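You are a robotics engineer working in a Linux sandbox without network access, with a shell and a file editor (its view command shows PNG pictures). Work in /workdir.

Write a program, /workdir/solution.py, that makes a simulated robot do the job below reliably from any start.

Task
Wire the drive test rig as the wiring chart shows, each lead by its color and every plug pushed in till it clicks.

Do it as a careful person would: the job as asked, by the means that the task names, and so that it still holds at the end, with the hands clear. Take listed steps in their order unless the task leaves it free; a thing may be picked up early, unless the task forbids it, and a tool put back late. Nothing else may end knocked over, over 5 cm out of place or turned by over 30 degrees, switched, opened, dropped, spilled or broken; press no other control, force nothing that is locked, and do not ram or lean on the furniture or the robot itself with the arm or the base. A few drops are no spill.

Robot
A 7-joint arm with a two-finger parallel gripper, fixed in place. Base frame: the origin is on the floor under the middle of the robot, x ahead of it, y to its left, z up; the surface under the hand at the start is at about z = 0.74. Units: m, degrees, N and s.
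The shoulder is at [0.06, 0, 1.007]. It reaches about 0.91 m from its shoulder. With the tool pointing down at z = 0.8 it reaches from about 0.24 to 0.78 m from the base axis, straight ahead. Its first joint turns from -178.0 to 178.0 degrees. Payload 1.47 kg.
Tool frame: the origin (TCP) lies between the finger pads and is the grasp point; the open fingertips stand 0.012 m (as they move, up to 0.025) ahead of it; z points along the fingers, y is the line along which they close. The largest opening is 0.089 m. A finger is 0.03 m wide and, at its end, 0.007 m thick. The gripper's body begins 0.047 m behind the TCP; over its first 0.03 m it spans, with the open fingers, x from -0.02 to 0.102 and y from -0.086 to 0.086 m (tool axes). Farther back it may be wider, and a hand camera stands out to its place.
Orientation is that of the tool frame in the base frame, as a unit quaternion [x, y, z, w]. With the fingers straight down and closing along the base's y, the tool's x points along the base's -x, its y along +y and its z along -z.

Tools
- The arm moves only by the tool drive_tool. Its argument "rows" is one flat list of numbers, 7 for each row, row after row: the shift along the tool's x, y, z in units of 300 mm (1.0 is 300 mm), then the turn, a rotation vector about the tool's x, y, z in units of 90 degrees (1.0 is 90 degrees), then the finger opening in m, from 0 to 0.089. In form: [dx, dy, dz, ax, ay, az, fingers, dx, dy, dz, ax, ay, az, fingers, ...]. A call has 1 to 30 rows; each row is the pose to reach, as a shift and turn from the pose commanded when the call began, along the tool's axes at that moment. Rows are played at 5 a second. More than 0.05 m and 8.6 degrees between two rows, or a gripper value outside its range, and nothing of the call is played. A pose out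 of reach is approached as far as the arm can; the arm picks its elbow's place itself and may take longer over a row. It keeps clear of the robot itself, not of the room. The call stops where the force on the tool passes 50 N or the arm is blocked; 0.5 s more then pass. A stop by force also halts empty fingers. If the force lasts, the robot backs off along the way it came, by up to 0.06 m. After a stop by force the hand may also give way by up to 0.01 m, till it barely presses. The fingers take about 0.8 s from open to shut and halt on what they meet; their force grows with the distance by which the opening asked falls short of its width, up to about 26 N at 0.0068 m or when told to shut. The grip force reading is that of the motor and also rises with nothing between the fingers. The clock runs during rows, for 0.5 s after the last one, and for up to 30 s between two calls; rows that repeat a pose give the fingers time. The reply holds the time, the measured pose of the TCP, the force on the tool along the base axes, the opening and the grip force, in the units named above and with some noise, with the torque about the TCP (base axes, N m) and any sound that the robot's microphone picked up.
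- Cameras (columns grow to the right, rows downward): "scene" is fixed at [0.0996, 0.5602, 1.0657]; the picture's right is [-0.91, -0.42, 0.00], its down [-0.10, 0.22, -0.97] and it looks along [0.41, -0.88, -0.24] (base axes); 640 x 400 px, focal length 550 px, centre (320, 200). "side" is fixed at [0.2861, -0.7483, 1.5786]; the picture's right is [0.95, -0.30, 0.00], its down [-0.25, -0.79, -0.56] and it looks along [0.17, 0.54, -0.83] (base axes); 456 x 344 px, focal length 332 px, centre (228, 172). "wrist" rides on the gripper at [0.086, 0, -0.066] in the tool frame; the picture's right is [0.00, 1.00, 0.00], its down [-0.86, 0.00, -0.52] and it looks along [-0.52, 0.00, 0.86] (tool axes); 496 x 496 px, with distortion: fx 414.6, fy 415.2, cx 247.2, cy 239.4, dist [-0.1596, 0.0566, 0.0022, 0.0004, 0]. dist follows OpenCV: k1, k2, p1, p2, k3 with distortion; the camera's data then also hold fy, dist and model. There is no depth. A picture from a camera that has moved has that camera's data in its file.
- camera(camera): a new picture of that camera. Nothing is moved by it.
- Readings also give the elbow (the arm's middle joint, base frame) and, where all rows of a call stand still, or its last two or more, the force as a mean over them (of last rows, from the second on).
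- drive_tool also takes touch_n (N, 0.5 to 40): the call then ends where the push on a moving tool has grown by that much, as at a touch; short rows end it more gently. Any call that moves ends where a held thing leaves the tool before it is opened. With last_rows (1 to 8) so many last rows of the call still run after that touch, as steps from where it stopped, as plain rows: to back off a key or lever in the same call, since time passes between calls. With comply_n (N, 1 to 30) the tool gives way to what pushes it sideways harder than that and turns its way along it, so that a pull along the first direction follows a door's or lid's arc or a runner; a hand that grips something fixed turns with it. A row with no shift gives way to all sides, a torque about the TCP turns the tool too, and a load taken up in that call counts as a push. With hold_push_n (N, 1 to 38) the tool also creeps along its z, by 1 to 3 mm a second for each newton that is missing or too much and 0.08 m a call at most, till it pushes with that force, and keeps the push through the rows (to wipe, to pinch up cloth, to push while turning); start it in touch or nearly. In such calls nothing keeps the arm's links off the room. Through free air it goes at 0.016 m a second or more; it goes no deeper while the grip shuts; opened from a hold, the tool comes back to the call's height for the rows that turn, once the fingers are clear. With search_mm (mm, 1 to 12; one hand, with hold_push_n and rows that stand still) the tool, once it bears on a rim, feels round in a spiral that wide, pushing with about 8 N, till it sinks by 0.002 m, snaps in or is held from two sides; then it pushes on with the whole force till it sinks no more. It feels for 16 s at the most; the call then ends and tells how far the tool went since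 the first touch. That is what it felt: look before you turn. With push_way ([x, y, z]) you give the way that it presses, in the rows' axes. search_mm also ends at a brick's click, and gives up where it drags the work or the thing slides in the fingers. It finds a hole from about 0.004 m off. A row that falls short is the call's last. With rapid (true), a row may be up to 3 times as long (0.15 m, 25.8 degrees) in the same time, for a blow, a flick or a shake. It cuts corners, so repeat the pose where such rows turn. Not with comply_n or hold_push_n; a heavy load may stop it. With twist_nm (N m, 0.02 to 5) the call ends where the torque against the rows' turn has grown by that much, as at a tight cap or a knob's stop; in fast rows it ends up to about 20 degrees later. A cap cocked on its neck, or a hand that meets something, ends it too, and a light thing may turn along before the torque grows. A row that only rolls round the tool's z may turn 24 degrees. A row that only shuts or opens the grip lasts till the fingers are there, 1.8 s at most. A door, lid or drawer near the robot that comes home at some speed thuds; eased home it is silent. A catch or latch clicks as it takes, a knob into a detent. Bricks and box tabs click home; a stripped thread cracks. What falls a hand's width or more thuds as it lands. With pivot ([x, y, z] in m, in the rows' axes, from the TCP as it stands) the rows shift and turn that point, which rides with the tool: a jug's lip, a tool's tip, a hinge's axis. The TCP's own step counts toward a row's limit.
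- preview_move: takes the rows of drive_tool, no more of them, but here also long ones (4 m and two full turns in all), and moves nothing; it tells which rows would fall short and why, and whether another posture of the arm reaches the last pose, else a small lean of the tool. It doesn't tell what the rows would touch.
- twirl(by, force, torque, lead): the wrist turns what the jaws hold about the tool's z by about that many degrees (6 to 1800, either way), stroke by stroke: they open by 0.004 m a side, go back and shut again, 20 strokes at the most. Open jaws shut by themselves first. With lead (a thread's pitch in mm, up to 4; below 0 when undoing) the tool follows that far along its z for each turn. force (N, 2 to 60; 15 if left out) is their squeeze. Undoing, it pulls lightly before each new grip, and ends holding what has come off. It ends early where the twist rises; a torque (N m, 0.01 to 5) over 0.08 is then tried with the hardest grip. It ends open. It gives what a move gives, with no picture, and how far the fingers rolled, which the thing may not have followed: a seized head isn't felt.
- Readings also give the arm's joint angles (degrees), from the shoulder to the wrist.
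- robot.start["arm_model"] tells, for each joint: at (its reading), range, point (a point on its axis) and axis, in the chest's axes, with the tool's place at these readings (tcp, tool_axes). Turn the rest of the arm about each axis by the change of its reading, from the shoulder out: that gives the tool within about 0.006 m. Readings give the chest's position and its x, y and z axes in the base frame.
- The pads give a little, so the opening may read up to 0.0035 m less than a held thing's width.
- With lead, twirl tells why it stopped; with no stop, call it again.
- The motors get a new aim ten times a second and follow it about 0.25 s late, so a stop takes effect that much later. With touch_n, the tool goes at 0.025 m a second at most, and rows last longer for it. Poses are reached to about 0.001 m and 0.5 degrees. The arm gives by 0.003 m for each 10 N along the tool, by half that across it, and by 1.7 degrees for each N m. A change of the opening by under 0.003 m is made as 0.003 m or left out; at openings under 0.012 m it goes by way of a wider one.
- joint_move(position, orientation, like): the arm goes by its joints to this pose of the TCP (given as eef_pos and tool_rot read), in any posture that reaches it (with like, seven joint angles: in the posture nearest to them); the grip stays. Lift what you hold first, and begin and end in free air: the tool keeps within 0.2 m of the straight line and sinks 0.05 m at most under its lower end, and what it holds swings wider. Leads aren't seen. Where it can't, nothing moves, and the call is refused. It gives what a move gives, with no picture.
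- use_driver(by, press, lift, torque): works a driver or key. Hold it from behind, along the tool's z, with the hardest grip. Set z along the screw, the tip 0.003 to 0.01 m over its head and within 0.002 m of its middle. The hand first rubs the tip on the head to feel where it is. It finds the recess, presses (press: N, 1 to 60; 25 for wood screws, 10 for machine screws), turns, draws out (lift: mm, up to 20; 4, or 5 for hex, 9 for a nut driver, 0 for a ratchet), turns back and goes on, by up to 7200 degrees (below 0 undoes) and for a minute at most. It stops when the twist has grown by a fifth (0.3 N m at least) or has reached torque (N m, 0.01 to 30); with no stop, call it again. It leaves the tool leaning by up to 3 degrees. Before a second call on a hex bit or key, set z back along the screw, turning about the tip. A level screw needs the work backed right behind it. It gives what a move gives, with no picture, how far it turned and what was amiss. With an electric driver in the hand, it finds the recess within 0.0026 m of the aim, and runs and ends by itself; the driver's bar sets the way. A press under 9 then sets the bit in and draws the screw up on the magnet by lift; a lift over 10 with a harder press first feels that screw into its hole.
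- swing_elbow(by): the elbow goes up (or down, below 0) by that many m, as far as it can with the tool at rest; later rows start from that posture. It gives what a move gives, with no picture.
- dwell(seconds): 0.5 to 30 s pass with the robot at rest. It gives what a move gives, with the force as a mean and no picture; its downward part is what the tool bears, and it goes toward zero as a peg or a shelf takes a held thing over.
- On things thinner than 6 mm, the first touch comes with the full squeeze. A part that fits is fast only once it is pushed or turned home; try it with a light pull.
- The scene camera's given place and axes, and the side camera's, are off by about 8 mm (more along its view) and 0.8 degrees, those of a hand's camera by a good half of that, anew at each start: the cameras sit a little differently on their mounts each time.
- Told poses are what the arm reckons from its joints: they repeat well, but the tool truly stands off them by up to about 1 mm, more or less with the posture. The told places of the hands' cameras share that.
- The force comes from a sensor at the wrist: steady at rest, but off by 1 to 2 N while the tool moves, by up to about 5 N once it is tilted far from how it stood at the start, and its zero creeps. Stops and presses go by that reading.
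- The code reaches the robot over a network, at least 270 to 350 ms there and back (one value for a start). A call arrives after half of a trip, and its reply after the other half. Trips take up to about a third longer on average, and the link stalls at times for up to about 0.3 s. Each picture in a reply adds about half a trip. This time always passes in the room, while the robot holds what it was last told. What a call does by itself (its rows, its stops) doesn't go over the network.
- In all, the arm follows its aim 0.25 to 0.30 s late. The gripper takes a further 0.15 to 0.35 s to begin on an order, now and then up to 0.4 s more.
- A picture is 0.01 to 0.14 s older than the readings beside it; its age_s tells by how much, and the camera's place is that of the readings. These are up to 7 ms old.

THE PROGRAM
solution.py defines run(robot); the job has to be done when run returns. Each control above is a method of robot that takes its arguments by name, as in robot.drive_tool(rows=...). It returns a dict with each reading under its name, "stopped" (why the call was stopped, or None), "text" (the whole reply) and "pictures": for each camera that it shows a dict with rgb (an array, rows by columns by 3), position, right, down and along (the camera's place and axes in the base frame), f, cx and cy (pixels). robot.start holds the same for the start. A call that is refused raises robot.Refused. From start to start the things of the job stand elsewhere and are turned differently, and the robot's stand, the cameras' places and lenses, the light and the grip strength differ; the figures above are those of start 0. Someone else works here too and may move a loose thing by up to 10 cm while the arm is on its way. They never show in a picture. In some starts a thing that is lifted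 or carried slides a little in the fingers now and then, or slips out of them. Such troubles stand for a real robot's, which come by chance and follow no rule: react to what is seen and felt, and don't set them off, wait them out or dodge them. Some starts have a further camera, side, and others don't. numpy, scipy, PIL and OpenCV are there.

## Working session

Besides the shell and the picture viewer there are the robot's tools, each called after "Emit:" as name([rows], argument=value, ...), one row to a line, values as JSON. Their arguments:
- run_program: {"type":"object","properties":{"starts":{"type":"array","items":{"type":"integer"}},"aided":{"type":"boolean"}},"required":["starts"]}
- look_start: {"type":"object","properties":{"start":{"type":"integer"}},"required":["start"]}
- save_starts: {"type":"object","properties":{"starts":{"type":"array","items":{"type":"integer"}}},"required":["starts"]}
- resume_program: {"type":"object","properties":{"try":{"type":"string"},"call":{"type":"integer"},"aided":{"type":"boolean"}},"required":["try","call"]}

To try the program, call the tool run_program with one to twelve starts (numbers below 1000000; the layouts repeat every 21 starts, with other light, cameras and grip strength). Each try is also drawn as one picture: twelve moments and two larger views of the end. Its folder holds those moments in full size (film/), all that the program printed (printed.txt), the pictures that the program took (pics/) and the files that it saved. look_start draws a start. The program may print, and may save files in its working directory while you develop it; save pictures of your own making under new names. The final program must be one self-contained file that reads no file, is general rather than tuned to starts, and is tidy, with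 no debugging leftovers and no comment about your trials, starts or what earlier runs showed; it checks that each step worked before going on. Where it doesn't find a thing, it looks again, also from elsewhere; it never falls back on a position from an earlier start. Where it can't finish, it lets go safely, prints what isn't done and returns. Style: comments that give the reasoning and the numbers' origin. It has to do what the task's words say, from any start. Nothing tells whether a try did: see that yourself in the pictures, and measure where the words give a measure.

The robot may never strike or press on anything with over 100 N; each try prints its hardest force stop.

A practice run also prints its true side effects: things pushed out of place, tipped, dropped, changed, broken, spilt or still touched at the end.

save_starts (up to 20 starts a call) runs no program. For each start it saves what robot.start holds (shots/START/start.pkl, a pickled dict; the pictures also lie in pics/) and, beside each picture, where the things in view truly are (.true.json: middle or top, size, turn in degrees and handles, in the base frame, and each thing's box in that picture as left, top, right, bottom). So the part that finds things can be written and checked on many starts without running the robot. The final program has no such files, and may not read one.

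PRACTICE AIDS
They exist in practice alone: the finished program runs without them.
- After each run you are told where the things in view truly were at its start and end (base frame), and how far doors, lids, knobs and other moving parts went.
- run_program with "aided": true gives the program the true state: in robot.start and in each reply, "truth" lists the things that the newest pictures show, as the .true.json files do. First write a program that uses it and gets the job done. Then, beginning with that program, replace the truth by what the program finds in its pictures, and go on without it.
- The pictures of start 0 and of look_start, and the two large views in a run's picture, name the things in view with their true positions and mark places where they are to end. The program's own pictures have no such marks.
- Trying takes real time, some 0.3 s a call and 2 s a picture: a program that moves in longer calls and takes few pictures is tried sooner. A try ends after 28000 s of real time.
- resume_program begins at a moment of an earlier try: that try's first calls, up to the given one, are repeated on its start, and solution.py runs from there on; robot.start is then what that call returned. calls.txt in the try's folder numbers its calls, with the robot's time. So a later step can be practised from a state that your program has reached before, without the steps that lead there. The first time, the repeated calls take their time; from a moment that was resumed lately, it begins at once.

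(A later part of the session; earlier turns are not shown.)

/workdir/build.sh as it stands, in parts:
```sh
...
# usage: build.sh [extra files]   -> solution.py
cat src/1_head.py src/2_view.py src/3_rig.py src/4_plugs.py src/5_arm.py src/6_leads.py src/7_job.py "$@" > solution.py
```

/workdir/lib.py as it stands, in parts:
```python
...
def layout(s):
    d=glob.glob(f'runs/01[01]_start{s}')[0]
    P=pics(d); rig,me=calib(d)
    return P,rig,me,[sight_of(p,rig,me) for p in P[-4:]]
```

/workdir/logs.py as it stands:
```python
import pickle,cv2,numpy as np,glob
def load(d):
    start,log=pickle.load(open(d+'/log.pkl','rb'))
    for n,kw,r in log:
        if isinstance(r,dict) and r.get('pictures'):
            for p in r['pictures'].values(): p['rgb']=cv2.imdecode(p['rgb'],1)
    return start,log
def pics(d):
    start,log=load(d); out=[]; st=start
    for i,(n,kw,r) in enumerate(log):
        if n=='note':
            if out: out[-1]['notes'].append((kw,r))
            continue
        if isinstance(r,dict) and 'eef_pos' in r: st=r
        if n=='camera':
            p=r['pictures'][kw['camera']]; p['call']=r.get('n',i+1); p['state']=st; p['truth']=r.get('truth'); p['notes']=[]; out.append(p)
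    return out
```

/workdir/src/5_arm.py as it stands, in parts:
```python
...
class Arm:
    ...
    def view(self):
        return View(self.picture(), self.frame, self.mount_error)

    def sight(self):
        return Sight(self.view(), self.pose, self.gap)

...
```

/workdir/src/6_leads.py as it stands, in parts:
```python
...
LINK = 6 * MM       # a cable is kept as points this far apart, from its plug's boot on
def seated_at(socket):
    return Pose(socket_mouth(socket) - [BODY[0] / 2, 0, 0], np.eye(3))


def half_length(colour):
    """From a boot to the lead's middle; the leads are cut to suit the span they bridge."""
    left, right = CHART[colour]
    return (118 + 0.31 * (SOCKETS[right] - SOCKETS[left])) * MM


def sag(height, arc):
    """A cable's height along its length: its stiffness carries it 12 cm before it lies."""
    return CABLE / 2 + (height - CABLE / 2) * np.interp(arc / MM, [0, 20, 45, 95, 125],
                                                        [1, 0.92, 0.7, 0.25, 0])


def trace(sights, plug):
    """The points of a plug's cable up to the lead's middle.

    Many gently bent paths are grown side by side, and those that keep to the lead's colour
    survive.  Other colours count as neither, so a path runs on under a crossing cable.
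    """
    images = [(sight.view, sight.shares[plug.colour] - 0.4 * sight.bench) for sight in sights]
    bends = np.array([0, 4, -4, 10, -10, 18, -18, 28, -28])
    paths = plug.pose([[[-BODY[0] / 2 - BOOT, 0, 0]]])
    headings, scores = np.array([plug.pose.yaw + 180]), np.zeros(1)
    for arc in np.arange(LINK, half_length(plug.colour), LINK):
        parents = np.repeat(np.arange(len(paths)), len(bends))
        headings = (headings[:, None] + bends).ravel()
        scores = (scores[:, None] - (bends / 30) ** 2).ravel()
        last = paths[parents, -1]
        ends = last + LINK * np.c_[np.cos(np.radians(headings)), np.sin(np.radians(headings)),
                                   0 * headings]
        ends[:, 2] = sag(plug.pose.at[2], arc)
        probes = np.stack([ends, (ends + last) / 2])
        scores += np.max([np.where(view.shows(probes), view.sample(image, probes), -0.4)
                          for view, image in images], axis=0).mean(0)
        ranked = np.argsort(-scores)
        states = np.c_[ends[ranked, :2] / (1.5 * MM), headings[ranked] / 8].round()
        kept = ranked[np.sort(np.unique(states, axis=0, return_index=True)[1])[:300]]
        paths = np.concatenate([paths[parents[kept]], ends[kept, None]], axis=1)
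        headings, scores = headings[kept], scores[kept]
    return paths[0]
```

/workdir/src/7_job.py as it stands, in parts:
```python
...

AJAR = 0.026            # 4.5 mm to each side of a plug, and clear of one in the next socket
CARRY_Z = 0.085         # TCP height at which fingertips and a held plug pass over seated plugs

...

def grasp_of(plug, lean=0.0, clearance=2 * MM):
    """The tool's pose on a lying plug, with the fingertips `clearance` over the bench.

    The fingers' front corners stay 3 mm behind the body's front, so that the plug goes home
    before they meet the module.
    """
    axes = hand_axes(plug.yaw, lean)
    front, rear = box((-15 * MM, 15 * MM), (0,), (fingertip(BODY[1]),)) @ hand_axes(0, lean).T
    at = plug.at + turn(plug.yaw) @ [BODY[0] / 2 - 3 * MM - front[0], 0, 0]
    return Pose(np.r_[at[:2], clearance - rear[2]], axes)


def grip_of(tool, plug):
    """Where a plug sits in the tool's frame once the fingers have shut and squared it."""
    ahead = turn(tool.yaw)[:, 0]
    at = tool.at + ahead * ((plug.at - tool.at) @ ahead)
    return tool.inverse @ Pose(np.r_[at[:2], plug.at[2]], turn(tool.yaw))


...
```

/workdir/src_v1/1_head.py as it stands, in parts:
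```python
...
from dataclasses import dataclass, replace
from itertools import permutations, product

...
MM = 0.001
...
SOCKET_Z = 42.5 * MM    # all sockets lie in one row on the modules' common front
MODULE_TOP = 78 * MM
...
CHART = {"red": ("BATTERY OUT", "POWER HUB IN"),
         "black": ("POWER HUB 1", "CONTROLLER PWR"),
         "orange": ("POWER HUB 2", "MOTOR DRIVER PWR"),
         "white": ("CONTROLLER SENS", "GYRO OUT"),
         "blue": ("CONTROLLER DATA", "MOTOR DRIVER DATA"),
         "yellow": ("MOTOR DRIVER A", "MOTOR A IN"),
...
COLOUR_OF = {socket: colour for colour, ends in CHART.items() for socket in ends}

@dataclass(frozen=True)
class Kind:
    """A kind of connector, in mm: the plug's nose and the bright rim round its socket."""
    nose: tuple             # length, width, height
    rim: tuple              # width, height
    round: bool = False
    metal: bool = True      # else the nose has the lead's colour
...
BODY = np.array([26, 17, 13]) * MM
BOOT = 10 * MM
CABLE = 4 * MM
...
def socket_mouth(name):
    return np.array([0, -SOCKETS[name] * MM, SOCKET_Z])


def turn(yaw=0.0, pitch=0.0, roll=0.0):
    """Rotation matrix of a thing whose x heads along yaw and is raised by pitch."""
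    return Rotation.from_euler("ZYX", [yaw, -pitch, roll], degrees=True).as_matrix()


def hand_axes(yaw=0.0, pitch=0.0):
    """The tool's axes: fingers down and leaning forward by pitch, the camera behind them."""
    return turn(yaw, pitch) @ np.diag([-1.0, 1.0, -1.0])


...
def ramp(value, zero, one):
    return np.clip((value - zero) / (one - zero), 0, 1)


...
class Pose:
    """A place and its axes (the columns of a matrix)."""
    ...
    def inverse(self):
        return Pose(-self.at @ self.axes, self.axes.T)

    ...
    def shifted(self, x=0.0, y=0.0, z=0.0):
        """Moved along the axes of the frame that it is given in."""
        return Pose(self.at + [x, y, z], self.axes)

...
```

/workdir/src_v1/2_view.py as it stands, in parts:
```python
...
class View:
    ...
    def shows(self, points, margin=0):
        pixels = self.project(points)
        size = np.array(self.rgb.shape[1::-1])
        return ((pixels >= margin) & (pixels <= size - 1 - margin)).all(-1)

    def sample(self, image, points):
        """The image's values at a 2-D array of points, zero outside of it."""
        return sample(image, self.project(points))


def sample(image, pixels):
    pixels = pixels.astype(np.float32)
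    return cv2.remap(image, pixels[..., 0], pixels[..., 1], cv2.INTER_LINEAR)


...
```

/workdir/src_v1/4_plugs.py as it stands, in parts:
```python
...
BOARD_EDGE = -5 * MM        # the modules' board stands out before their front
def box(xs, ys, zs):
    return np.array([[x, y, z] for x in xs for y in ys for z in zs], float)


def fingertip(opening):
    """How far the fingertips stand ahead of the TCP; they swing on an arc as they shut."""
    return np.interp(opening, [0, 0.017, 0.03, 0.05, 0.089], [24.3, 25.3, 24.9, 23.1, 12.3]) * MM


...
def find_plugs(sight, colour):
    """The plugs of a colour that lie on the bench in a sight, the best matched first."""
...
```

View /workdir/v/a.png

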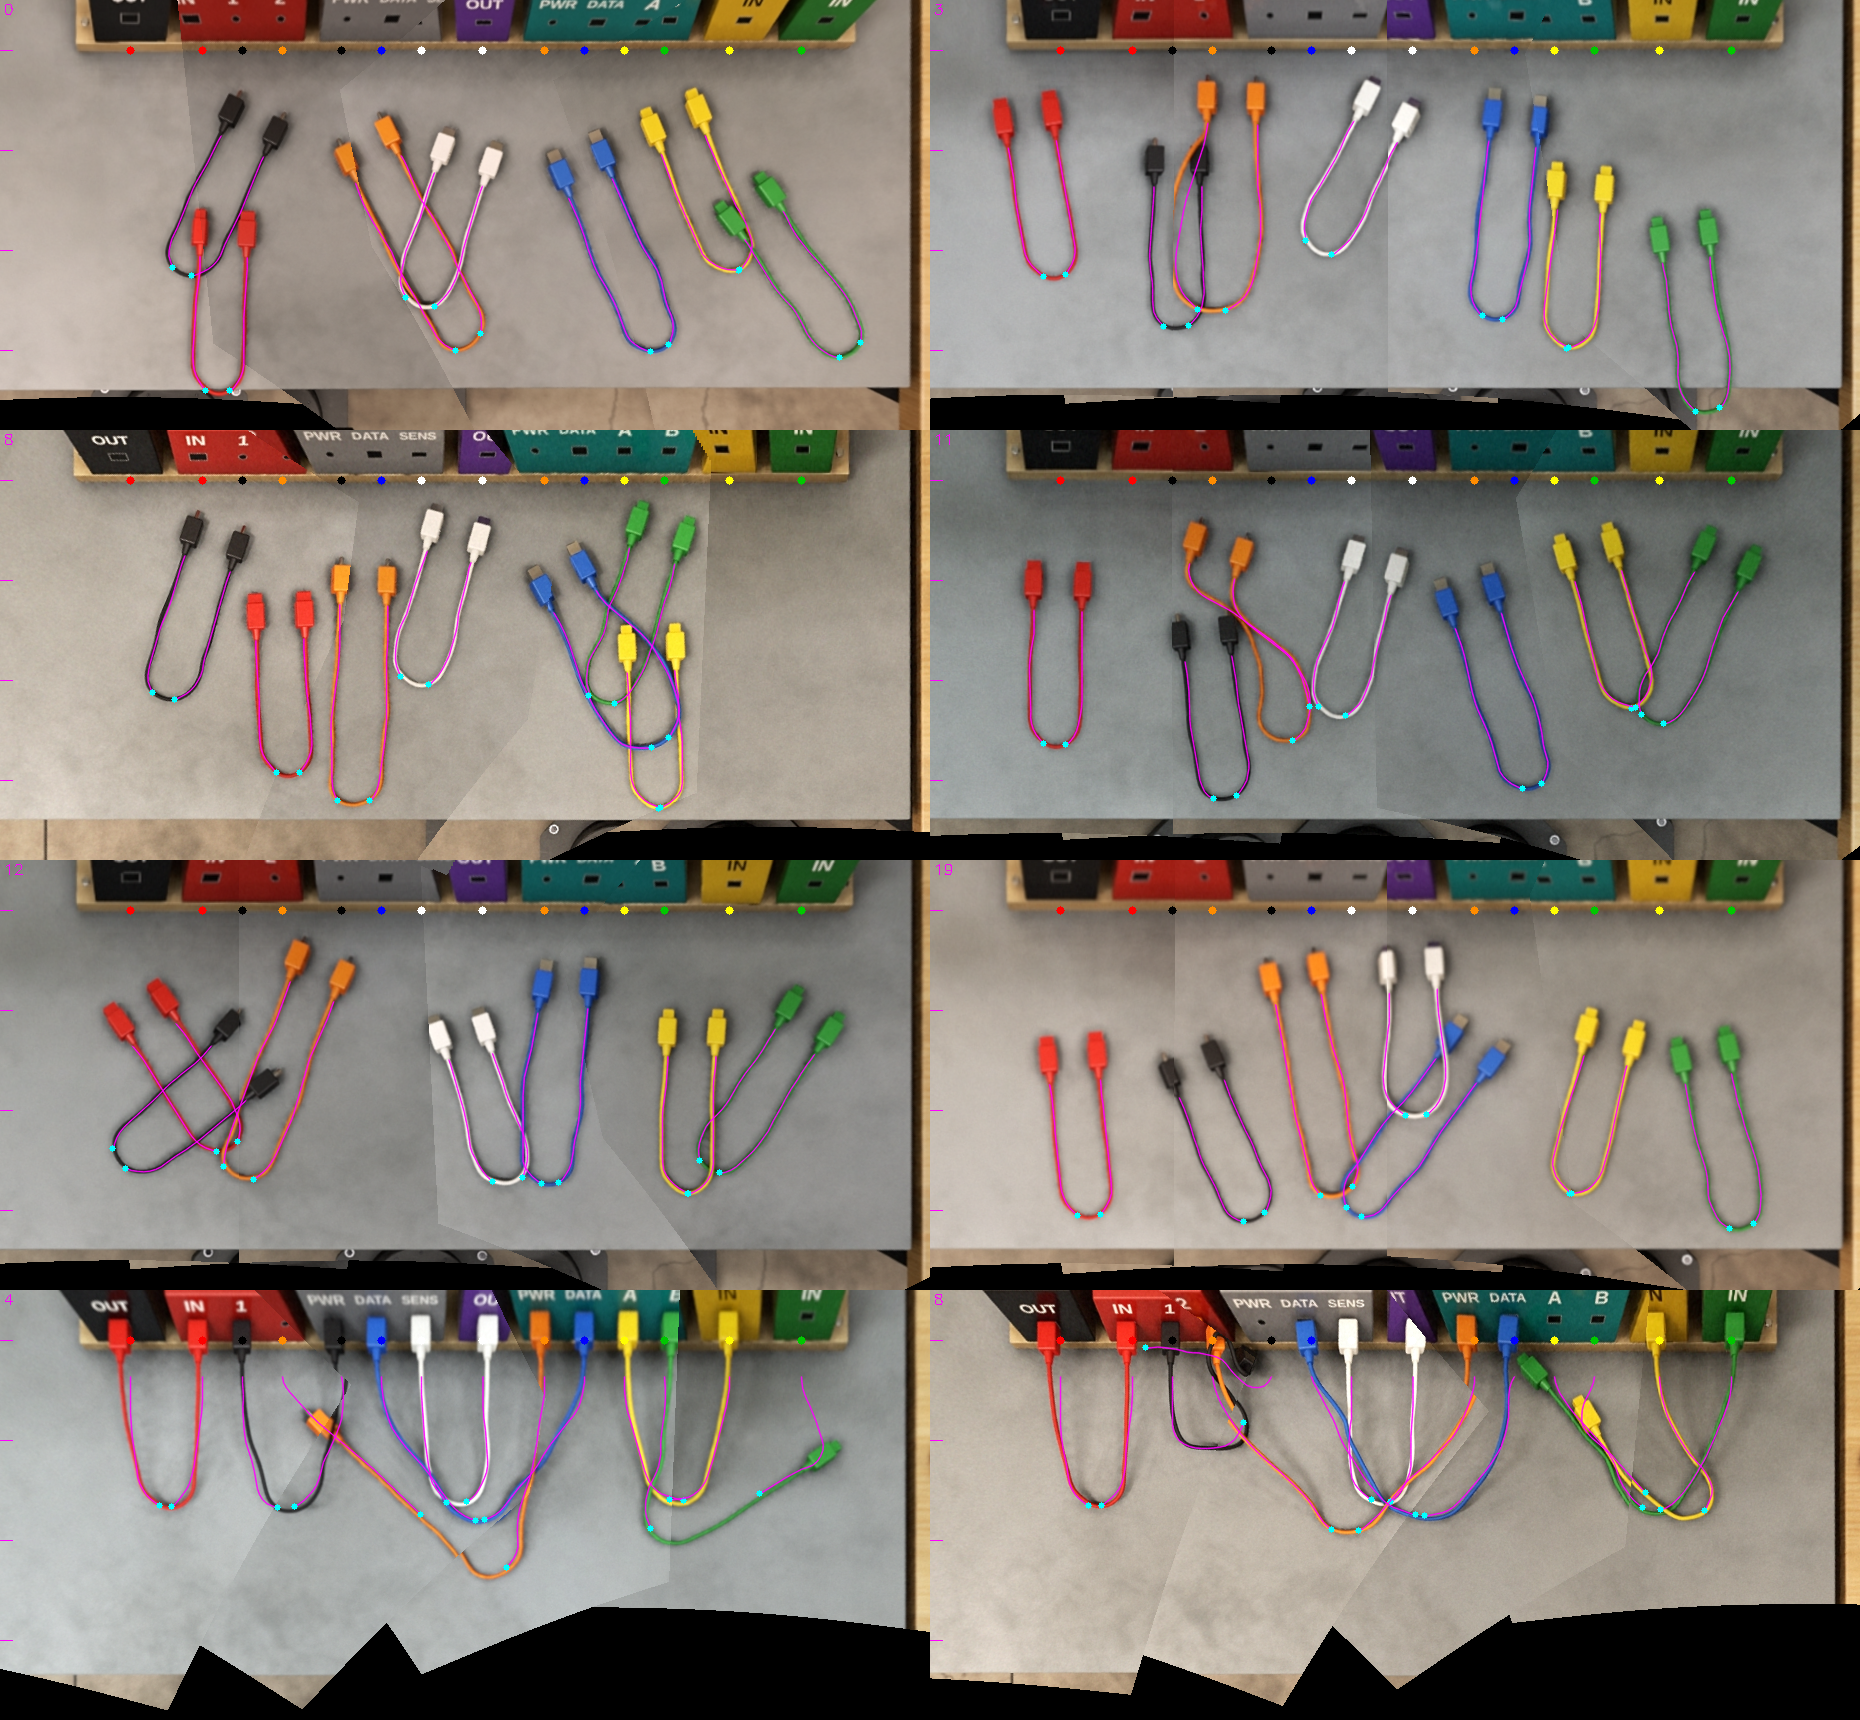

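```bash
cd /workdir && python3 - <<'E'
s=open('src/4_plugs.py').read()
s=s.replace('''@dataclass(frozen=True)
class Plug:
    colour: str
    pose: Pose          # of the body's middle, x toward the nose
    match: float = 0.0  # 1 where the picture shows just its outline
''','''@dataclass(frozen=True, eq=False)
class Plug:
    colour: str
    pose: Pose                  # of the body's middle, x toward the nose
    match: float = 0.0          # 1 where the picture shows just its outline
    socket: str = None          # where it is seated
    cable: np.ndarray = None    # points from the boot to the lead's middle
''')
open('src/4_plugs.py','w').write(s)
s=open('src/6_leads.py').read()
s=s.replace("(118 + 0.31","(126 + 0.31")
s=s.replace('''    images = [(sight.view, sight.shares[plug.colour] - 0.4 * sight.bench) for sight in sights]
''','''    images = [(sight.view, sight.shares[plug.colour] - 0.4 * sight.bench) for sight in sights
              if sight.view.shows(plug.pose.at)]
''')
s+='''def strand(socket, middle=None):
    """A plug as it will sit in a socket, its cable curving toward the lead's middle.

    Unless told, the middle is where it comes to lie once both plugs are in.
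    """
    colour, pose = COLOUR_OF[socket], seated_at(socket)
    length, boot = half_length(colour), pose([-BODY[0] / 2 - BOOT, 0, 0])
    if middle is None:
        aside = np.mean([socket_mouth(name)[1] for name in CHART[colour]]) - boot[1]
        middle = boot + [-np.sqrt(length ** 2 - aside ** 2), aside, 0]
    chord = (middle - boot) * [1, 1, 0]
    chord *= 0.95 * length / np.linalg.norm(chord)
    controls = [boot, boot - [60 * MM, 0, 0], boot + chord * [1, 0.75, 0], boot + chord]
    t = np.linspace(0, 1, int(length / LINK) + 1)[:, None]
    cable = sum(weight * t ** i * (1 - t) ** (3 - i) * control
                for i, (weight, control) in enumerate(zip((1, 3, 3, 1), controls)))
    cable[:, 2] = sag(SOCKET_Z, t[:, 0] * length)
    return Plug(colour, pose, socket=socket, cable=cable)


# ---------------------------------------------------------------------------------------------
# Room for the fingers
# ---------------------------------------------------------------------------------------------

AJAR = 0.026        # 4.5 mm to each side of a plug, and clear of one in the next socket
BLOCKED = 3.0       # hindrance at which a plug is not taken where it lies

# Where the fingers may come down before they slide to a plug, in mm along its axes: on it,
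# beside it and just high enough to pass over it, or astride its nose or its cable.
SLIDES = np.array([(0, 0, 0)] + [(0, y, 9.5) for y in (12, -12, 24, -24, 36, -36, 48, -48)]
                  + [(x, 0, 0) for x in (15, -15, 30, -30)]) * MM


def grasp_of(plug, lean=0.0):
    """The tool's pose on a lying plug.

    The fingers' front corners stay 3 mm behind the body's front, so that the plug goes home
    before they meet the module.  Their tips pass over a lying cable, unless the hand leans:
    then only their rear corners reach down and need all the depth there is.
    """
    front, rear = box((-15 * MM, 15 * MM), (0,), (fingertip(BODY[1]),)) @ hand_axes(0, lean).T
    clearance = np.interp(lean, [0, 12], [CABLE + MM, 2 * MM])
    at = plug.at + turn(plug.yaw) @ [BODY[0] / 2 - 3 * MM - front[0], 0, 0]
    return Pose(np.r_[at[:2], clearance - rear[2]], hand_axes(plug.yaw, lean))


def intrusion(points, wide=True):
    """How deep points of the tool frame lie in the ajar hand, or just in and between its pads."""
    x, y, z = np.moveaxis(points, -1, 0) / MM
    up = fingertip(AJAR) / MM - z
    width = np.interp(up * wide, [15, 19, 38, 42, 72], [7, 14, 14, 24, 62]) + AJAR / MM / 2
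    depth = np.interp(up * wide, [38, 42], [15, 20])
    return np.minimum.reduce([width - abs(y), depth - abs(x), up]) * MM


def firm_points(plugs, near):
    """What the fingers must not touch: the rig's front, plugs, and a seated plug's first 12 mm
    of cable, where a light push is enough to lever it out."""
    ys = near[1] + np.arange(-0.1, 0.1, 4 * MM)
    points = [box((x,), ys, (z,)) for x, z in [(BOARD_EDGE, 12 * MM), (0, SOCKET_Z),
                                               (0, MODULE_TOP), (20 * MM, MODULE_TOP + 20 * MM)]]
    outline = np.vstack([box(np.linspace(-13, 13, 5), (-8.5, 0, 8.5), (6.5,)),
                         box((-22, -18, 18, 22), (-4, 4), (3,))]) * MM
    for plug in plugs:
        points += [plug.pose(outline)] + [plug.cable[:3] + [0, 0, CABLE / 2]] * bool(plug.socket)
    return np.vstack(points)


def approach(plug, others, lean=0.0):
    """How much the other plugs and their cables hinder taking a plug, and the best slide to it.

    A hanging cable that gets between the fingers would be carried off with the plug.  But the
    fingers can come down next to it and push it aside, the farther from its boot the better.
    """
    grasp = grasp_of(plug.pose, lean)
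    firm = grasp.inverse(firm_points(others, plug.pose.at))
    cables = np.vstack([other.cable for other in others] + [np.ones((1, 3))])
    leverage = np.concatenate([np.arange(1, len(other.cable) + 1) * LINK if other.socket else
                               np.ones(len(other.cable)) for other in others] + [[1]])
    seated = leverage < 1
    across = (abs(plug.pose.inverse(cables)[:, :2]) < BODY[:2] / 2 + CABLE).all(1) & seated
    cables[across, 2] = np.maximum(cables[across, 2], BODY[2] + CABLE / 2)
    cables = grasp.inverse(cables + [0, 0, CABLE / 2])

    costs, left = [], np.linspace(1, 0, 7)
    for slide in SLIDES:
        way = np.vstack([np.c_[np.outer(left, slide[:2]), 0 * left + slide[2]], np.zeros(3)])
        way = (way @ turn(plug.pose.yaw).T @ grasp.axes)[:, None]
        depth = intrusion(cables - way)
        shoved = np.where(depth > 0, depth + np.r_[left, 0][:, None] * np.hypot(*slide[:2]), 0)
        # Met from above: where the fingers come down, and in the last dip unless shoved before.
        met = np.maximum(intrusion(cables - way[0], wide=False),
                         np.where(shoved[:-1].any(0), -1, intrusion(cables, wide=False)))
        raised = (cables[:, 2] < fingertip(AJAR) - MM)
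        costs.append(2 * BLOCKED * ramp(intrusion(firm - way).max(), -3 * MM, MM)
                     + 2 * ramp(met * raised - ~raised, -6 * MM, 5 * MM).max()
                     + 2 * (shoved / leverage).max() ** 2 + 5 * np.hypot(*slide[:2]))
    return min(costs), turn(plug.pose.yaw) @ SLIDES[np.argmin(costs)]


# ---------------------------------------------------------------------------------------------
# The order of work
# ---------------------------------------------------------------------------------------------

IN_THE_WAY = 0.8        # harm to a loose plug at which it is laid aside beforehand


def harm(colour, plug, plugs):
    """What wiring a lead does to a loose plug of another: it may hang its cable over the plug,
    or drag it along with the part that sweeps over the bench."""
    strands = [strand(socket) for socket in CHART[colour]]
    hung = np.mean([approach(replace(plug, pose=plug.pose.shifted(y=y)), strands)[0]
                    for y in (-6 * MM, 0, 6 * MM)]) - approach(plug, [])[0]
    swept = np.vstack([end.cable[10:] for end in plugs if end.colour == colour]
                      + [end.cable[end.cable[:, 2] < BODY[2]] for end in strands])
    hull = cv2.convexHull(swept[:, :2].astype(np.float32))
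    inside = cv2.pointPolygonTest(hull, tuple(plug.pose.at[:2].tolist()), True)
    return max(0.0, hung) + ramp(inside, -15 * MM, 5 * MM)


def buried(plug, other, sights):
    """How badly another plug's cable lies on top of this plug or its cable, from 0 to 1.

    Near the plug, the upper cable would be lifted with it; near the middle it just slides off.
    """
    top = plug.pose(box(np.arange(12, -24, -6) * MM, (-5 * MM, 0, 5 * MM), (BODY[2] / 2,)))
    points = np.vstack([top, plug.cable])
    weights = np.r_[np.ones(len(top)), np.linspace(0.6, 0.1, len(plug.cable))]
    gaps = np.linalg.norm(points[:, None, :2] - other.cable[:, :2], axis=-1).min(1)
    upper = np.mean([sight.view.sample(sight.shares[other.colour] - sight.shares[plug.colour],
                                       points[None])[0] for sight in sights
                     if sight.view.shows(plug.pose.at)], axis=0)
    return (weights * (gaps < LINK) * ramp(upper, 0.1, 0.4)).max()


def plan_order(plugs, sights):
    """The order of the unfinished leads in which they get least into each other's way."""
    loose = [plug for plug in plugs if not plug.socket]
    colours = [colour for colour in CHART if any(plug.colour == colour for plug in loose)]
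    costs = {pair: 0.0 for pair in permutations(colours, 2)}      # of one going before the other
    for (first, later), plug in product(costs, loose):
        if plug.colour == later:        # at worst it has to be laid aside
            costs[first, later] += min(harm(first, plug, plugs), 1.0)
        elif plug.colour == first:
            ends = [end for end in plugs if end.colour == later]
            costs[first, later] += (approach(plug, ends)[0] - approach(plug, [])[0]
                                    + 3 * max(buried(plug, end, sights) for end in ends))
    note("costs", {f"{a[:3]}<{b[:3]}": round(float(c), 1) for (a, b), c in costs.items() if c > 0.15})
    return min(permutations(colours),
               key=lambda order: sum(costs[pair] for pair in combinations(order, 2)))


'''
open('src/6_leads.py','w').write(s)
s=open('src/1_head.py').read()
s=s.replace("import permutations, product","import combinations, permutations, product")
open('src/1_head.py','w').write(s)
s=open('src/7_job.py').read()
a=s.index('def grasp_of'); b=s.index('def grip_of')
s=s[:a]+s[b:]
s=s.replace("AJAR = 0.026            # 4.5 mm to each side of a plug, and clear of one in the next socket\n","")
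open('src/7_job.py','w').write(s)
E
cat >> lib.py <<'E'
def note(*a): print(*a) if VERBOSE else None
VERBOSE=False
def layout_plugs(s):
    import os
    P,rig,me,sights=layout(s); f=f'v/plugs{s}.pkl'
    if not os.path.exists(f):
        out=[]
        for c in CHART:
            found=[]
            for plug in sorted((p for sg in sights for p in find_plugs(sg,c)),key=lambda p:-p.match):
                if all(np.linalg.norm(plug.pose.at-o.pose.at)>14*MM for o in found): found.append(plug)
            out+=[(c,p.pose.at,p.pose.axes,p.match,trace(sights,p)) for p in found[:2]]
        pickle.dump(out,open(f,'wb'))
    return P,rig,me,sights,[Plug(c,Pose(a,x),m,None,t) for c,a,x,m,t in pickle.load(open(f,'rb'))]
E
cat > t_plan.py <<'E'
import lib; from lib import *
import time,sys
lib.VERBOSE=len(sys.argv)>1
for s in map(int,sys.argv[1:] or range(21)):
    P,rig,me,sights,plugs=layout_plugs(s)
    t=time.time(); order=plan_order(plugs,sights); t=time.time()-t
    out=[]
    for a,b in combinations(order,2):
        for p in plugs:
            if p.colour==b:
                h=harm(a,p,plugs)
                if h>0.4: out.append('%s>%s(%d,%d):%.1f'%(a[:3],b[:3],p.pose.at[0]/MM,-p.pose.at[1]/MM,h))
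    print(s,'%.1fs'%t,' '.join(c[:3] for c in order),'|',' '.join(out))
E
python3 t_plan.py; python3 t_plan.py 0 3 8 12 19 | grep costs
```

```text
0 3.9s red whi ora bla blu yel gre | red>bla(-65,102):1.1 ora>bla(-86,144):0.6 yel>gre(-171,599):1.0
1 2.3s whi blu ora bla red yel gre | 
2 2.3s red whi blu ora bla yel gre | blu>ora(-66,237):0.6
3 4.0s whi blu ora bla red yel gre | 
4 3.8s whi ora bla red yel blu gre | 
5 4.1s whi blu ora bla red yel gre | 
6 2.3s red bla ora whi blu yel gre | bla>whi(-65,228):0.7 ora>blu(-107,377):1.1
7 4.0s ora bla red whi blu yel gre | ora>bla(-83,138):0.6 ora>blu(-78,408):1.2
8 2.8s red whi ora bla blu yel gre | red>bla(-53,62):8.3 blu>yel(-169,496):1.0 yel>gre(-45,506):10.1
9 3.9s ora bla red whi blu yel gre | ora>blu(-117,408):0.6 yel>gre(-77,602):1.5
10 2.4s ora bla red whi blu yel gre | ora>blu(-124,400):0.6 yel>gre(-48,638):4.0
11 3.9s red whi blu ora bla yel gre | 
12 3.6s bla whi blu ora red yel gre | bla>ora(-69,211):2.0
13 2.7s red ora bla whi blu yel gre | red>bla(-60,44):3.8 red>bla(-63,92):1.2 ora>blu(-68,395):1.1
14 3.5s whi blu ora bla red yel gre | blu>ora(-85,242):0.4
15 2.6s red bla whi ora blu yel gre | bla>ora(-122,205):0.8
16 3.7s whi yel blu ora bla red gre | whi>blu(-140,332):2.5 blu>ora(-125,267):1.1
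17 3.2s whi blu ora red bla yel gre | 
18 2.7s red bla whi blu ora yel gre | blu>ora(-112,268):0.7
19 2.6s red whi ora bla blu yel gre | ora>blu(-130,390):1.4
20 3.1s red bla whi ora blu yel gre | bla>ora(-47,215):8.8 whi>ora(-43,263):7.0 ora>blu(-136,380):1.0
costs {'red<bla': 1.0, 'bla<red': 2.5, 'bla<ora': 0.6, 'ora<bla': 0.6, 'ora<whi': 3.2, 'whi<ora': 0.7, 'blu<ora': 1.0, 'blu<whi': 0.2, 'yel<gre': 1.0, 'gre<yel': 3.8}
costs {'bla<ora': 6.4, 'ora<blu': 0.5, 'yel<blu': 1.2, 'gre<yel': 0.9}
costs {'red<bla': 1.0, 'bla<red': 2.0, 'bla<ora': 1.0, 'ora<red': 0.6, 'ora<whi': 0.7, 'ora<blu': 0.2, 'blu<ora': 0.6, 'blu<whi': 1.0, 'blu<yel': 1.0, 'yel<blu': 1.9, 'yel<gre': 1.0, 'gre<blu': 2.3, 'gre<yel': 2.6}
costs {'red<bla': 2.9, 'red<ora': 1.0, 'bla<ora': 1.0, 'ora<bla': 1.8, 'ora<whi': 1.7, 'ora<blu': 1.0, 'whi<blu': 0.9, 'blu<whi': 1.0, 'gre<yel': 2.9}
costs {'bla<ora': 1.0, 'ora<whi': 0.3, 'ora<blu': 1.3, 'whi<blu': 0.2, 'blu<ora': 1.5, 'blu<whi': 3.7, 'gre<yel': 1.3}
```

```bash
cd /workdir && grep -h "^push\|^pull\|^connect\|^mouth" runs/009_start4/log.txt | cut -c1-100 | sed -n '1,16p;120,150p'; python3 - <<'E'
from logs import *
st,log=load('runs/009_start4')
for n,kw,r in log:
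    if n=='camera': print({k:(v if k!='pictures' and k!='truth' else '..') for k,v in r.items()}); break
for n,kw,r in log:
    if isinstance(r,dict) and 'pop' in str(r.get('heard')): print(r['text']); break
E
```

```text
connect CONTROLLER SENS [white<[-102.3 -355.8    6.5] y-10.0 p-0.0 r0.0>0.89, white<[ -96.  -307.8  
mouth [ 0.   -0.03 -1.  ]
push -7.000 [ 8.49 -0.24  0.42] [ 2.84 -0.02  1.09] None
push -5.000 [ 7.01 -0.32  0.82] [ 5.88 -0.46 -0.59] None
push -3.000 [ 5.73 -0.61  0.82] [ 8.37 -0.71 -1.49] None
push -1.000 [ 4.95 -0.25  0.72] [12.59 -0.31 -2.85] None
push 1.000 [ 4.53 -0.26  0.62] [14.23 -0.01 -3.36] None
push 3.000 [ 0.36 -0.34  0.72] [ 9.33  0.38 -1.44] snap
pull 0 [ 0.57 -0.27  0.92] [ 0.02 -0.5   2.46] None
pull 1.500 [ 0.71 -0.27  0.92] [-4.2  -1.06  4.28] None
pull 3 [ 0.71 -0.27  1.02] [-6.67 -0.85  5.16] None
pull 0 [ 0.71 -0.27  0.92] [-0.66 -0.38  2.64] None
connect GYRO OUT [white<[ -76.5 -372.3    6.5] y-40.0 p-0.0 r0.0>0.88]
mouth [ 0.    0.11 -0.57]
push -7.000 [ 8.36 -0.02  0.44] [ 2.52 -0.26  0.91] None
push -5.000 [ 7.22 -0.16  0.74] [4.62 0.13 0.34] None
connect MOTOR A IN [yellow<[ -40.2 -535.8    6.5] y10.0 p0.0 r0.0>0.97, yellow<[ -47.1 -488.1    6.5
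mouth [ 0.   -0.53  0.06]
push -7.000 [ 7.54  0.06 -0.17] [ 2.5  -0.09 -0.67] None
push -5.000 [ 6.69  0.06 -0.07] [ 4.58 -0.27 -1.32] None
push -3.000 [ 5.99  0.2  -0.37] [ 7.8  -0.89 -2.97] None
push -1.000 [ 4.78  0.13 -0.47] [ 9.03 -0.63 -3.68] None
push 1.000 [ 3.79  0.41 -0.27] [12.4  -1.59 -5.09] None
push 3.000 [-0.02  0.25 -0.27] [ 8.25  0.19 -2.46] snap
pull 0 [ 0.05  0.18 -0.17] [1.33 0.8  0.26] None
pull 1.500 [ 0.19  0.18 -0.07] [-1.88  1.27  1.15] None
pull 3 [0.4  0.11 0.03] [-7.16  2.13  3.16] None
pull 0 [ 0.33  0.18 -0.07] [ 0.49  0.64 -0.16] None
connect MOTOR DRIVER A [yellow<[ -45.  -490.4    6.5] y30.0 p0.0 r0.0>0.92]
mouth [ 0.      0.0491 -0.0497]
push -7.000 [ 7.67 -0.24  0.52] [ 2.76 -0.51  0.5 ] None
push -5.000 [6.96 0.04 0.42] [ 4.46 -0.19 -0.59] None
push -3.000 [ 6.32 -0.03  0.42] [ 8.35 -0.96 -3.41] None
push -1.000 [4.41 0.04 0.12] [11.34 -0.45 -4.23] None
push 1.000 [ 3.64 -0.46  0.22] [13.92 -0.86 -5.41] None
push 3.000 [-0.46 -0.47  0.22] [ 8.27 -0.4  -2.47] snap
pull 0 [-0.32 -0.47  0.32] [ 3.76 -0.38 -0.55] None
pull 1.500 [-0.18 -0.47  0.42] [-2.07 -0.23  1.85] None
pull 3 [-0.18 -0.47  0.42] [-5.93  0.4   4.48] None
pull 0 [-0.32 -0.47  0.32] [-0.63  0.08  2.38] None
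connect MOTOR DRIVER B [green<[-117.3 -692.3    6.5] y-20.0 p-0.0 r0.0>0.85, green<[ -99.3 -648.5   
mouth [ 0.   -0.03 -0.49]
push -7.000 [7.39 0.21 1.21] [1.98 0.22 0.88] None
push -5.000 [ 6.69 -0.08  1.11] [4.18 0.12 0.98] None
push -3.000 [ 5.63 -0.01  1.11] [ 7.07 -0.68 -0.32] None
push -1.000 [ 4.35 -0.29  1.01] [ 9.94 -1.35 -1.76] None
push 1.000 [ 3.65 -0.3   1.01] [12.7  -1.3  -2.88] None
{'stopped': None, 'text': 'taken', 'taken': '', 'truth': '..', 'pictures': '..', 'n': 3}
```

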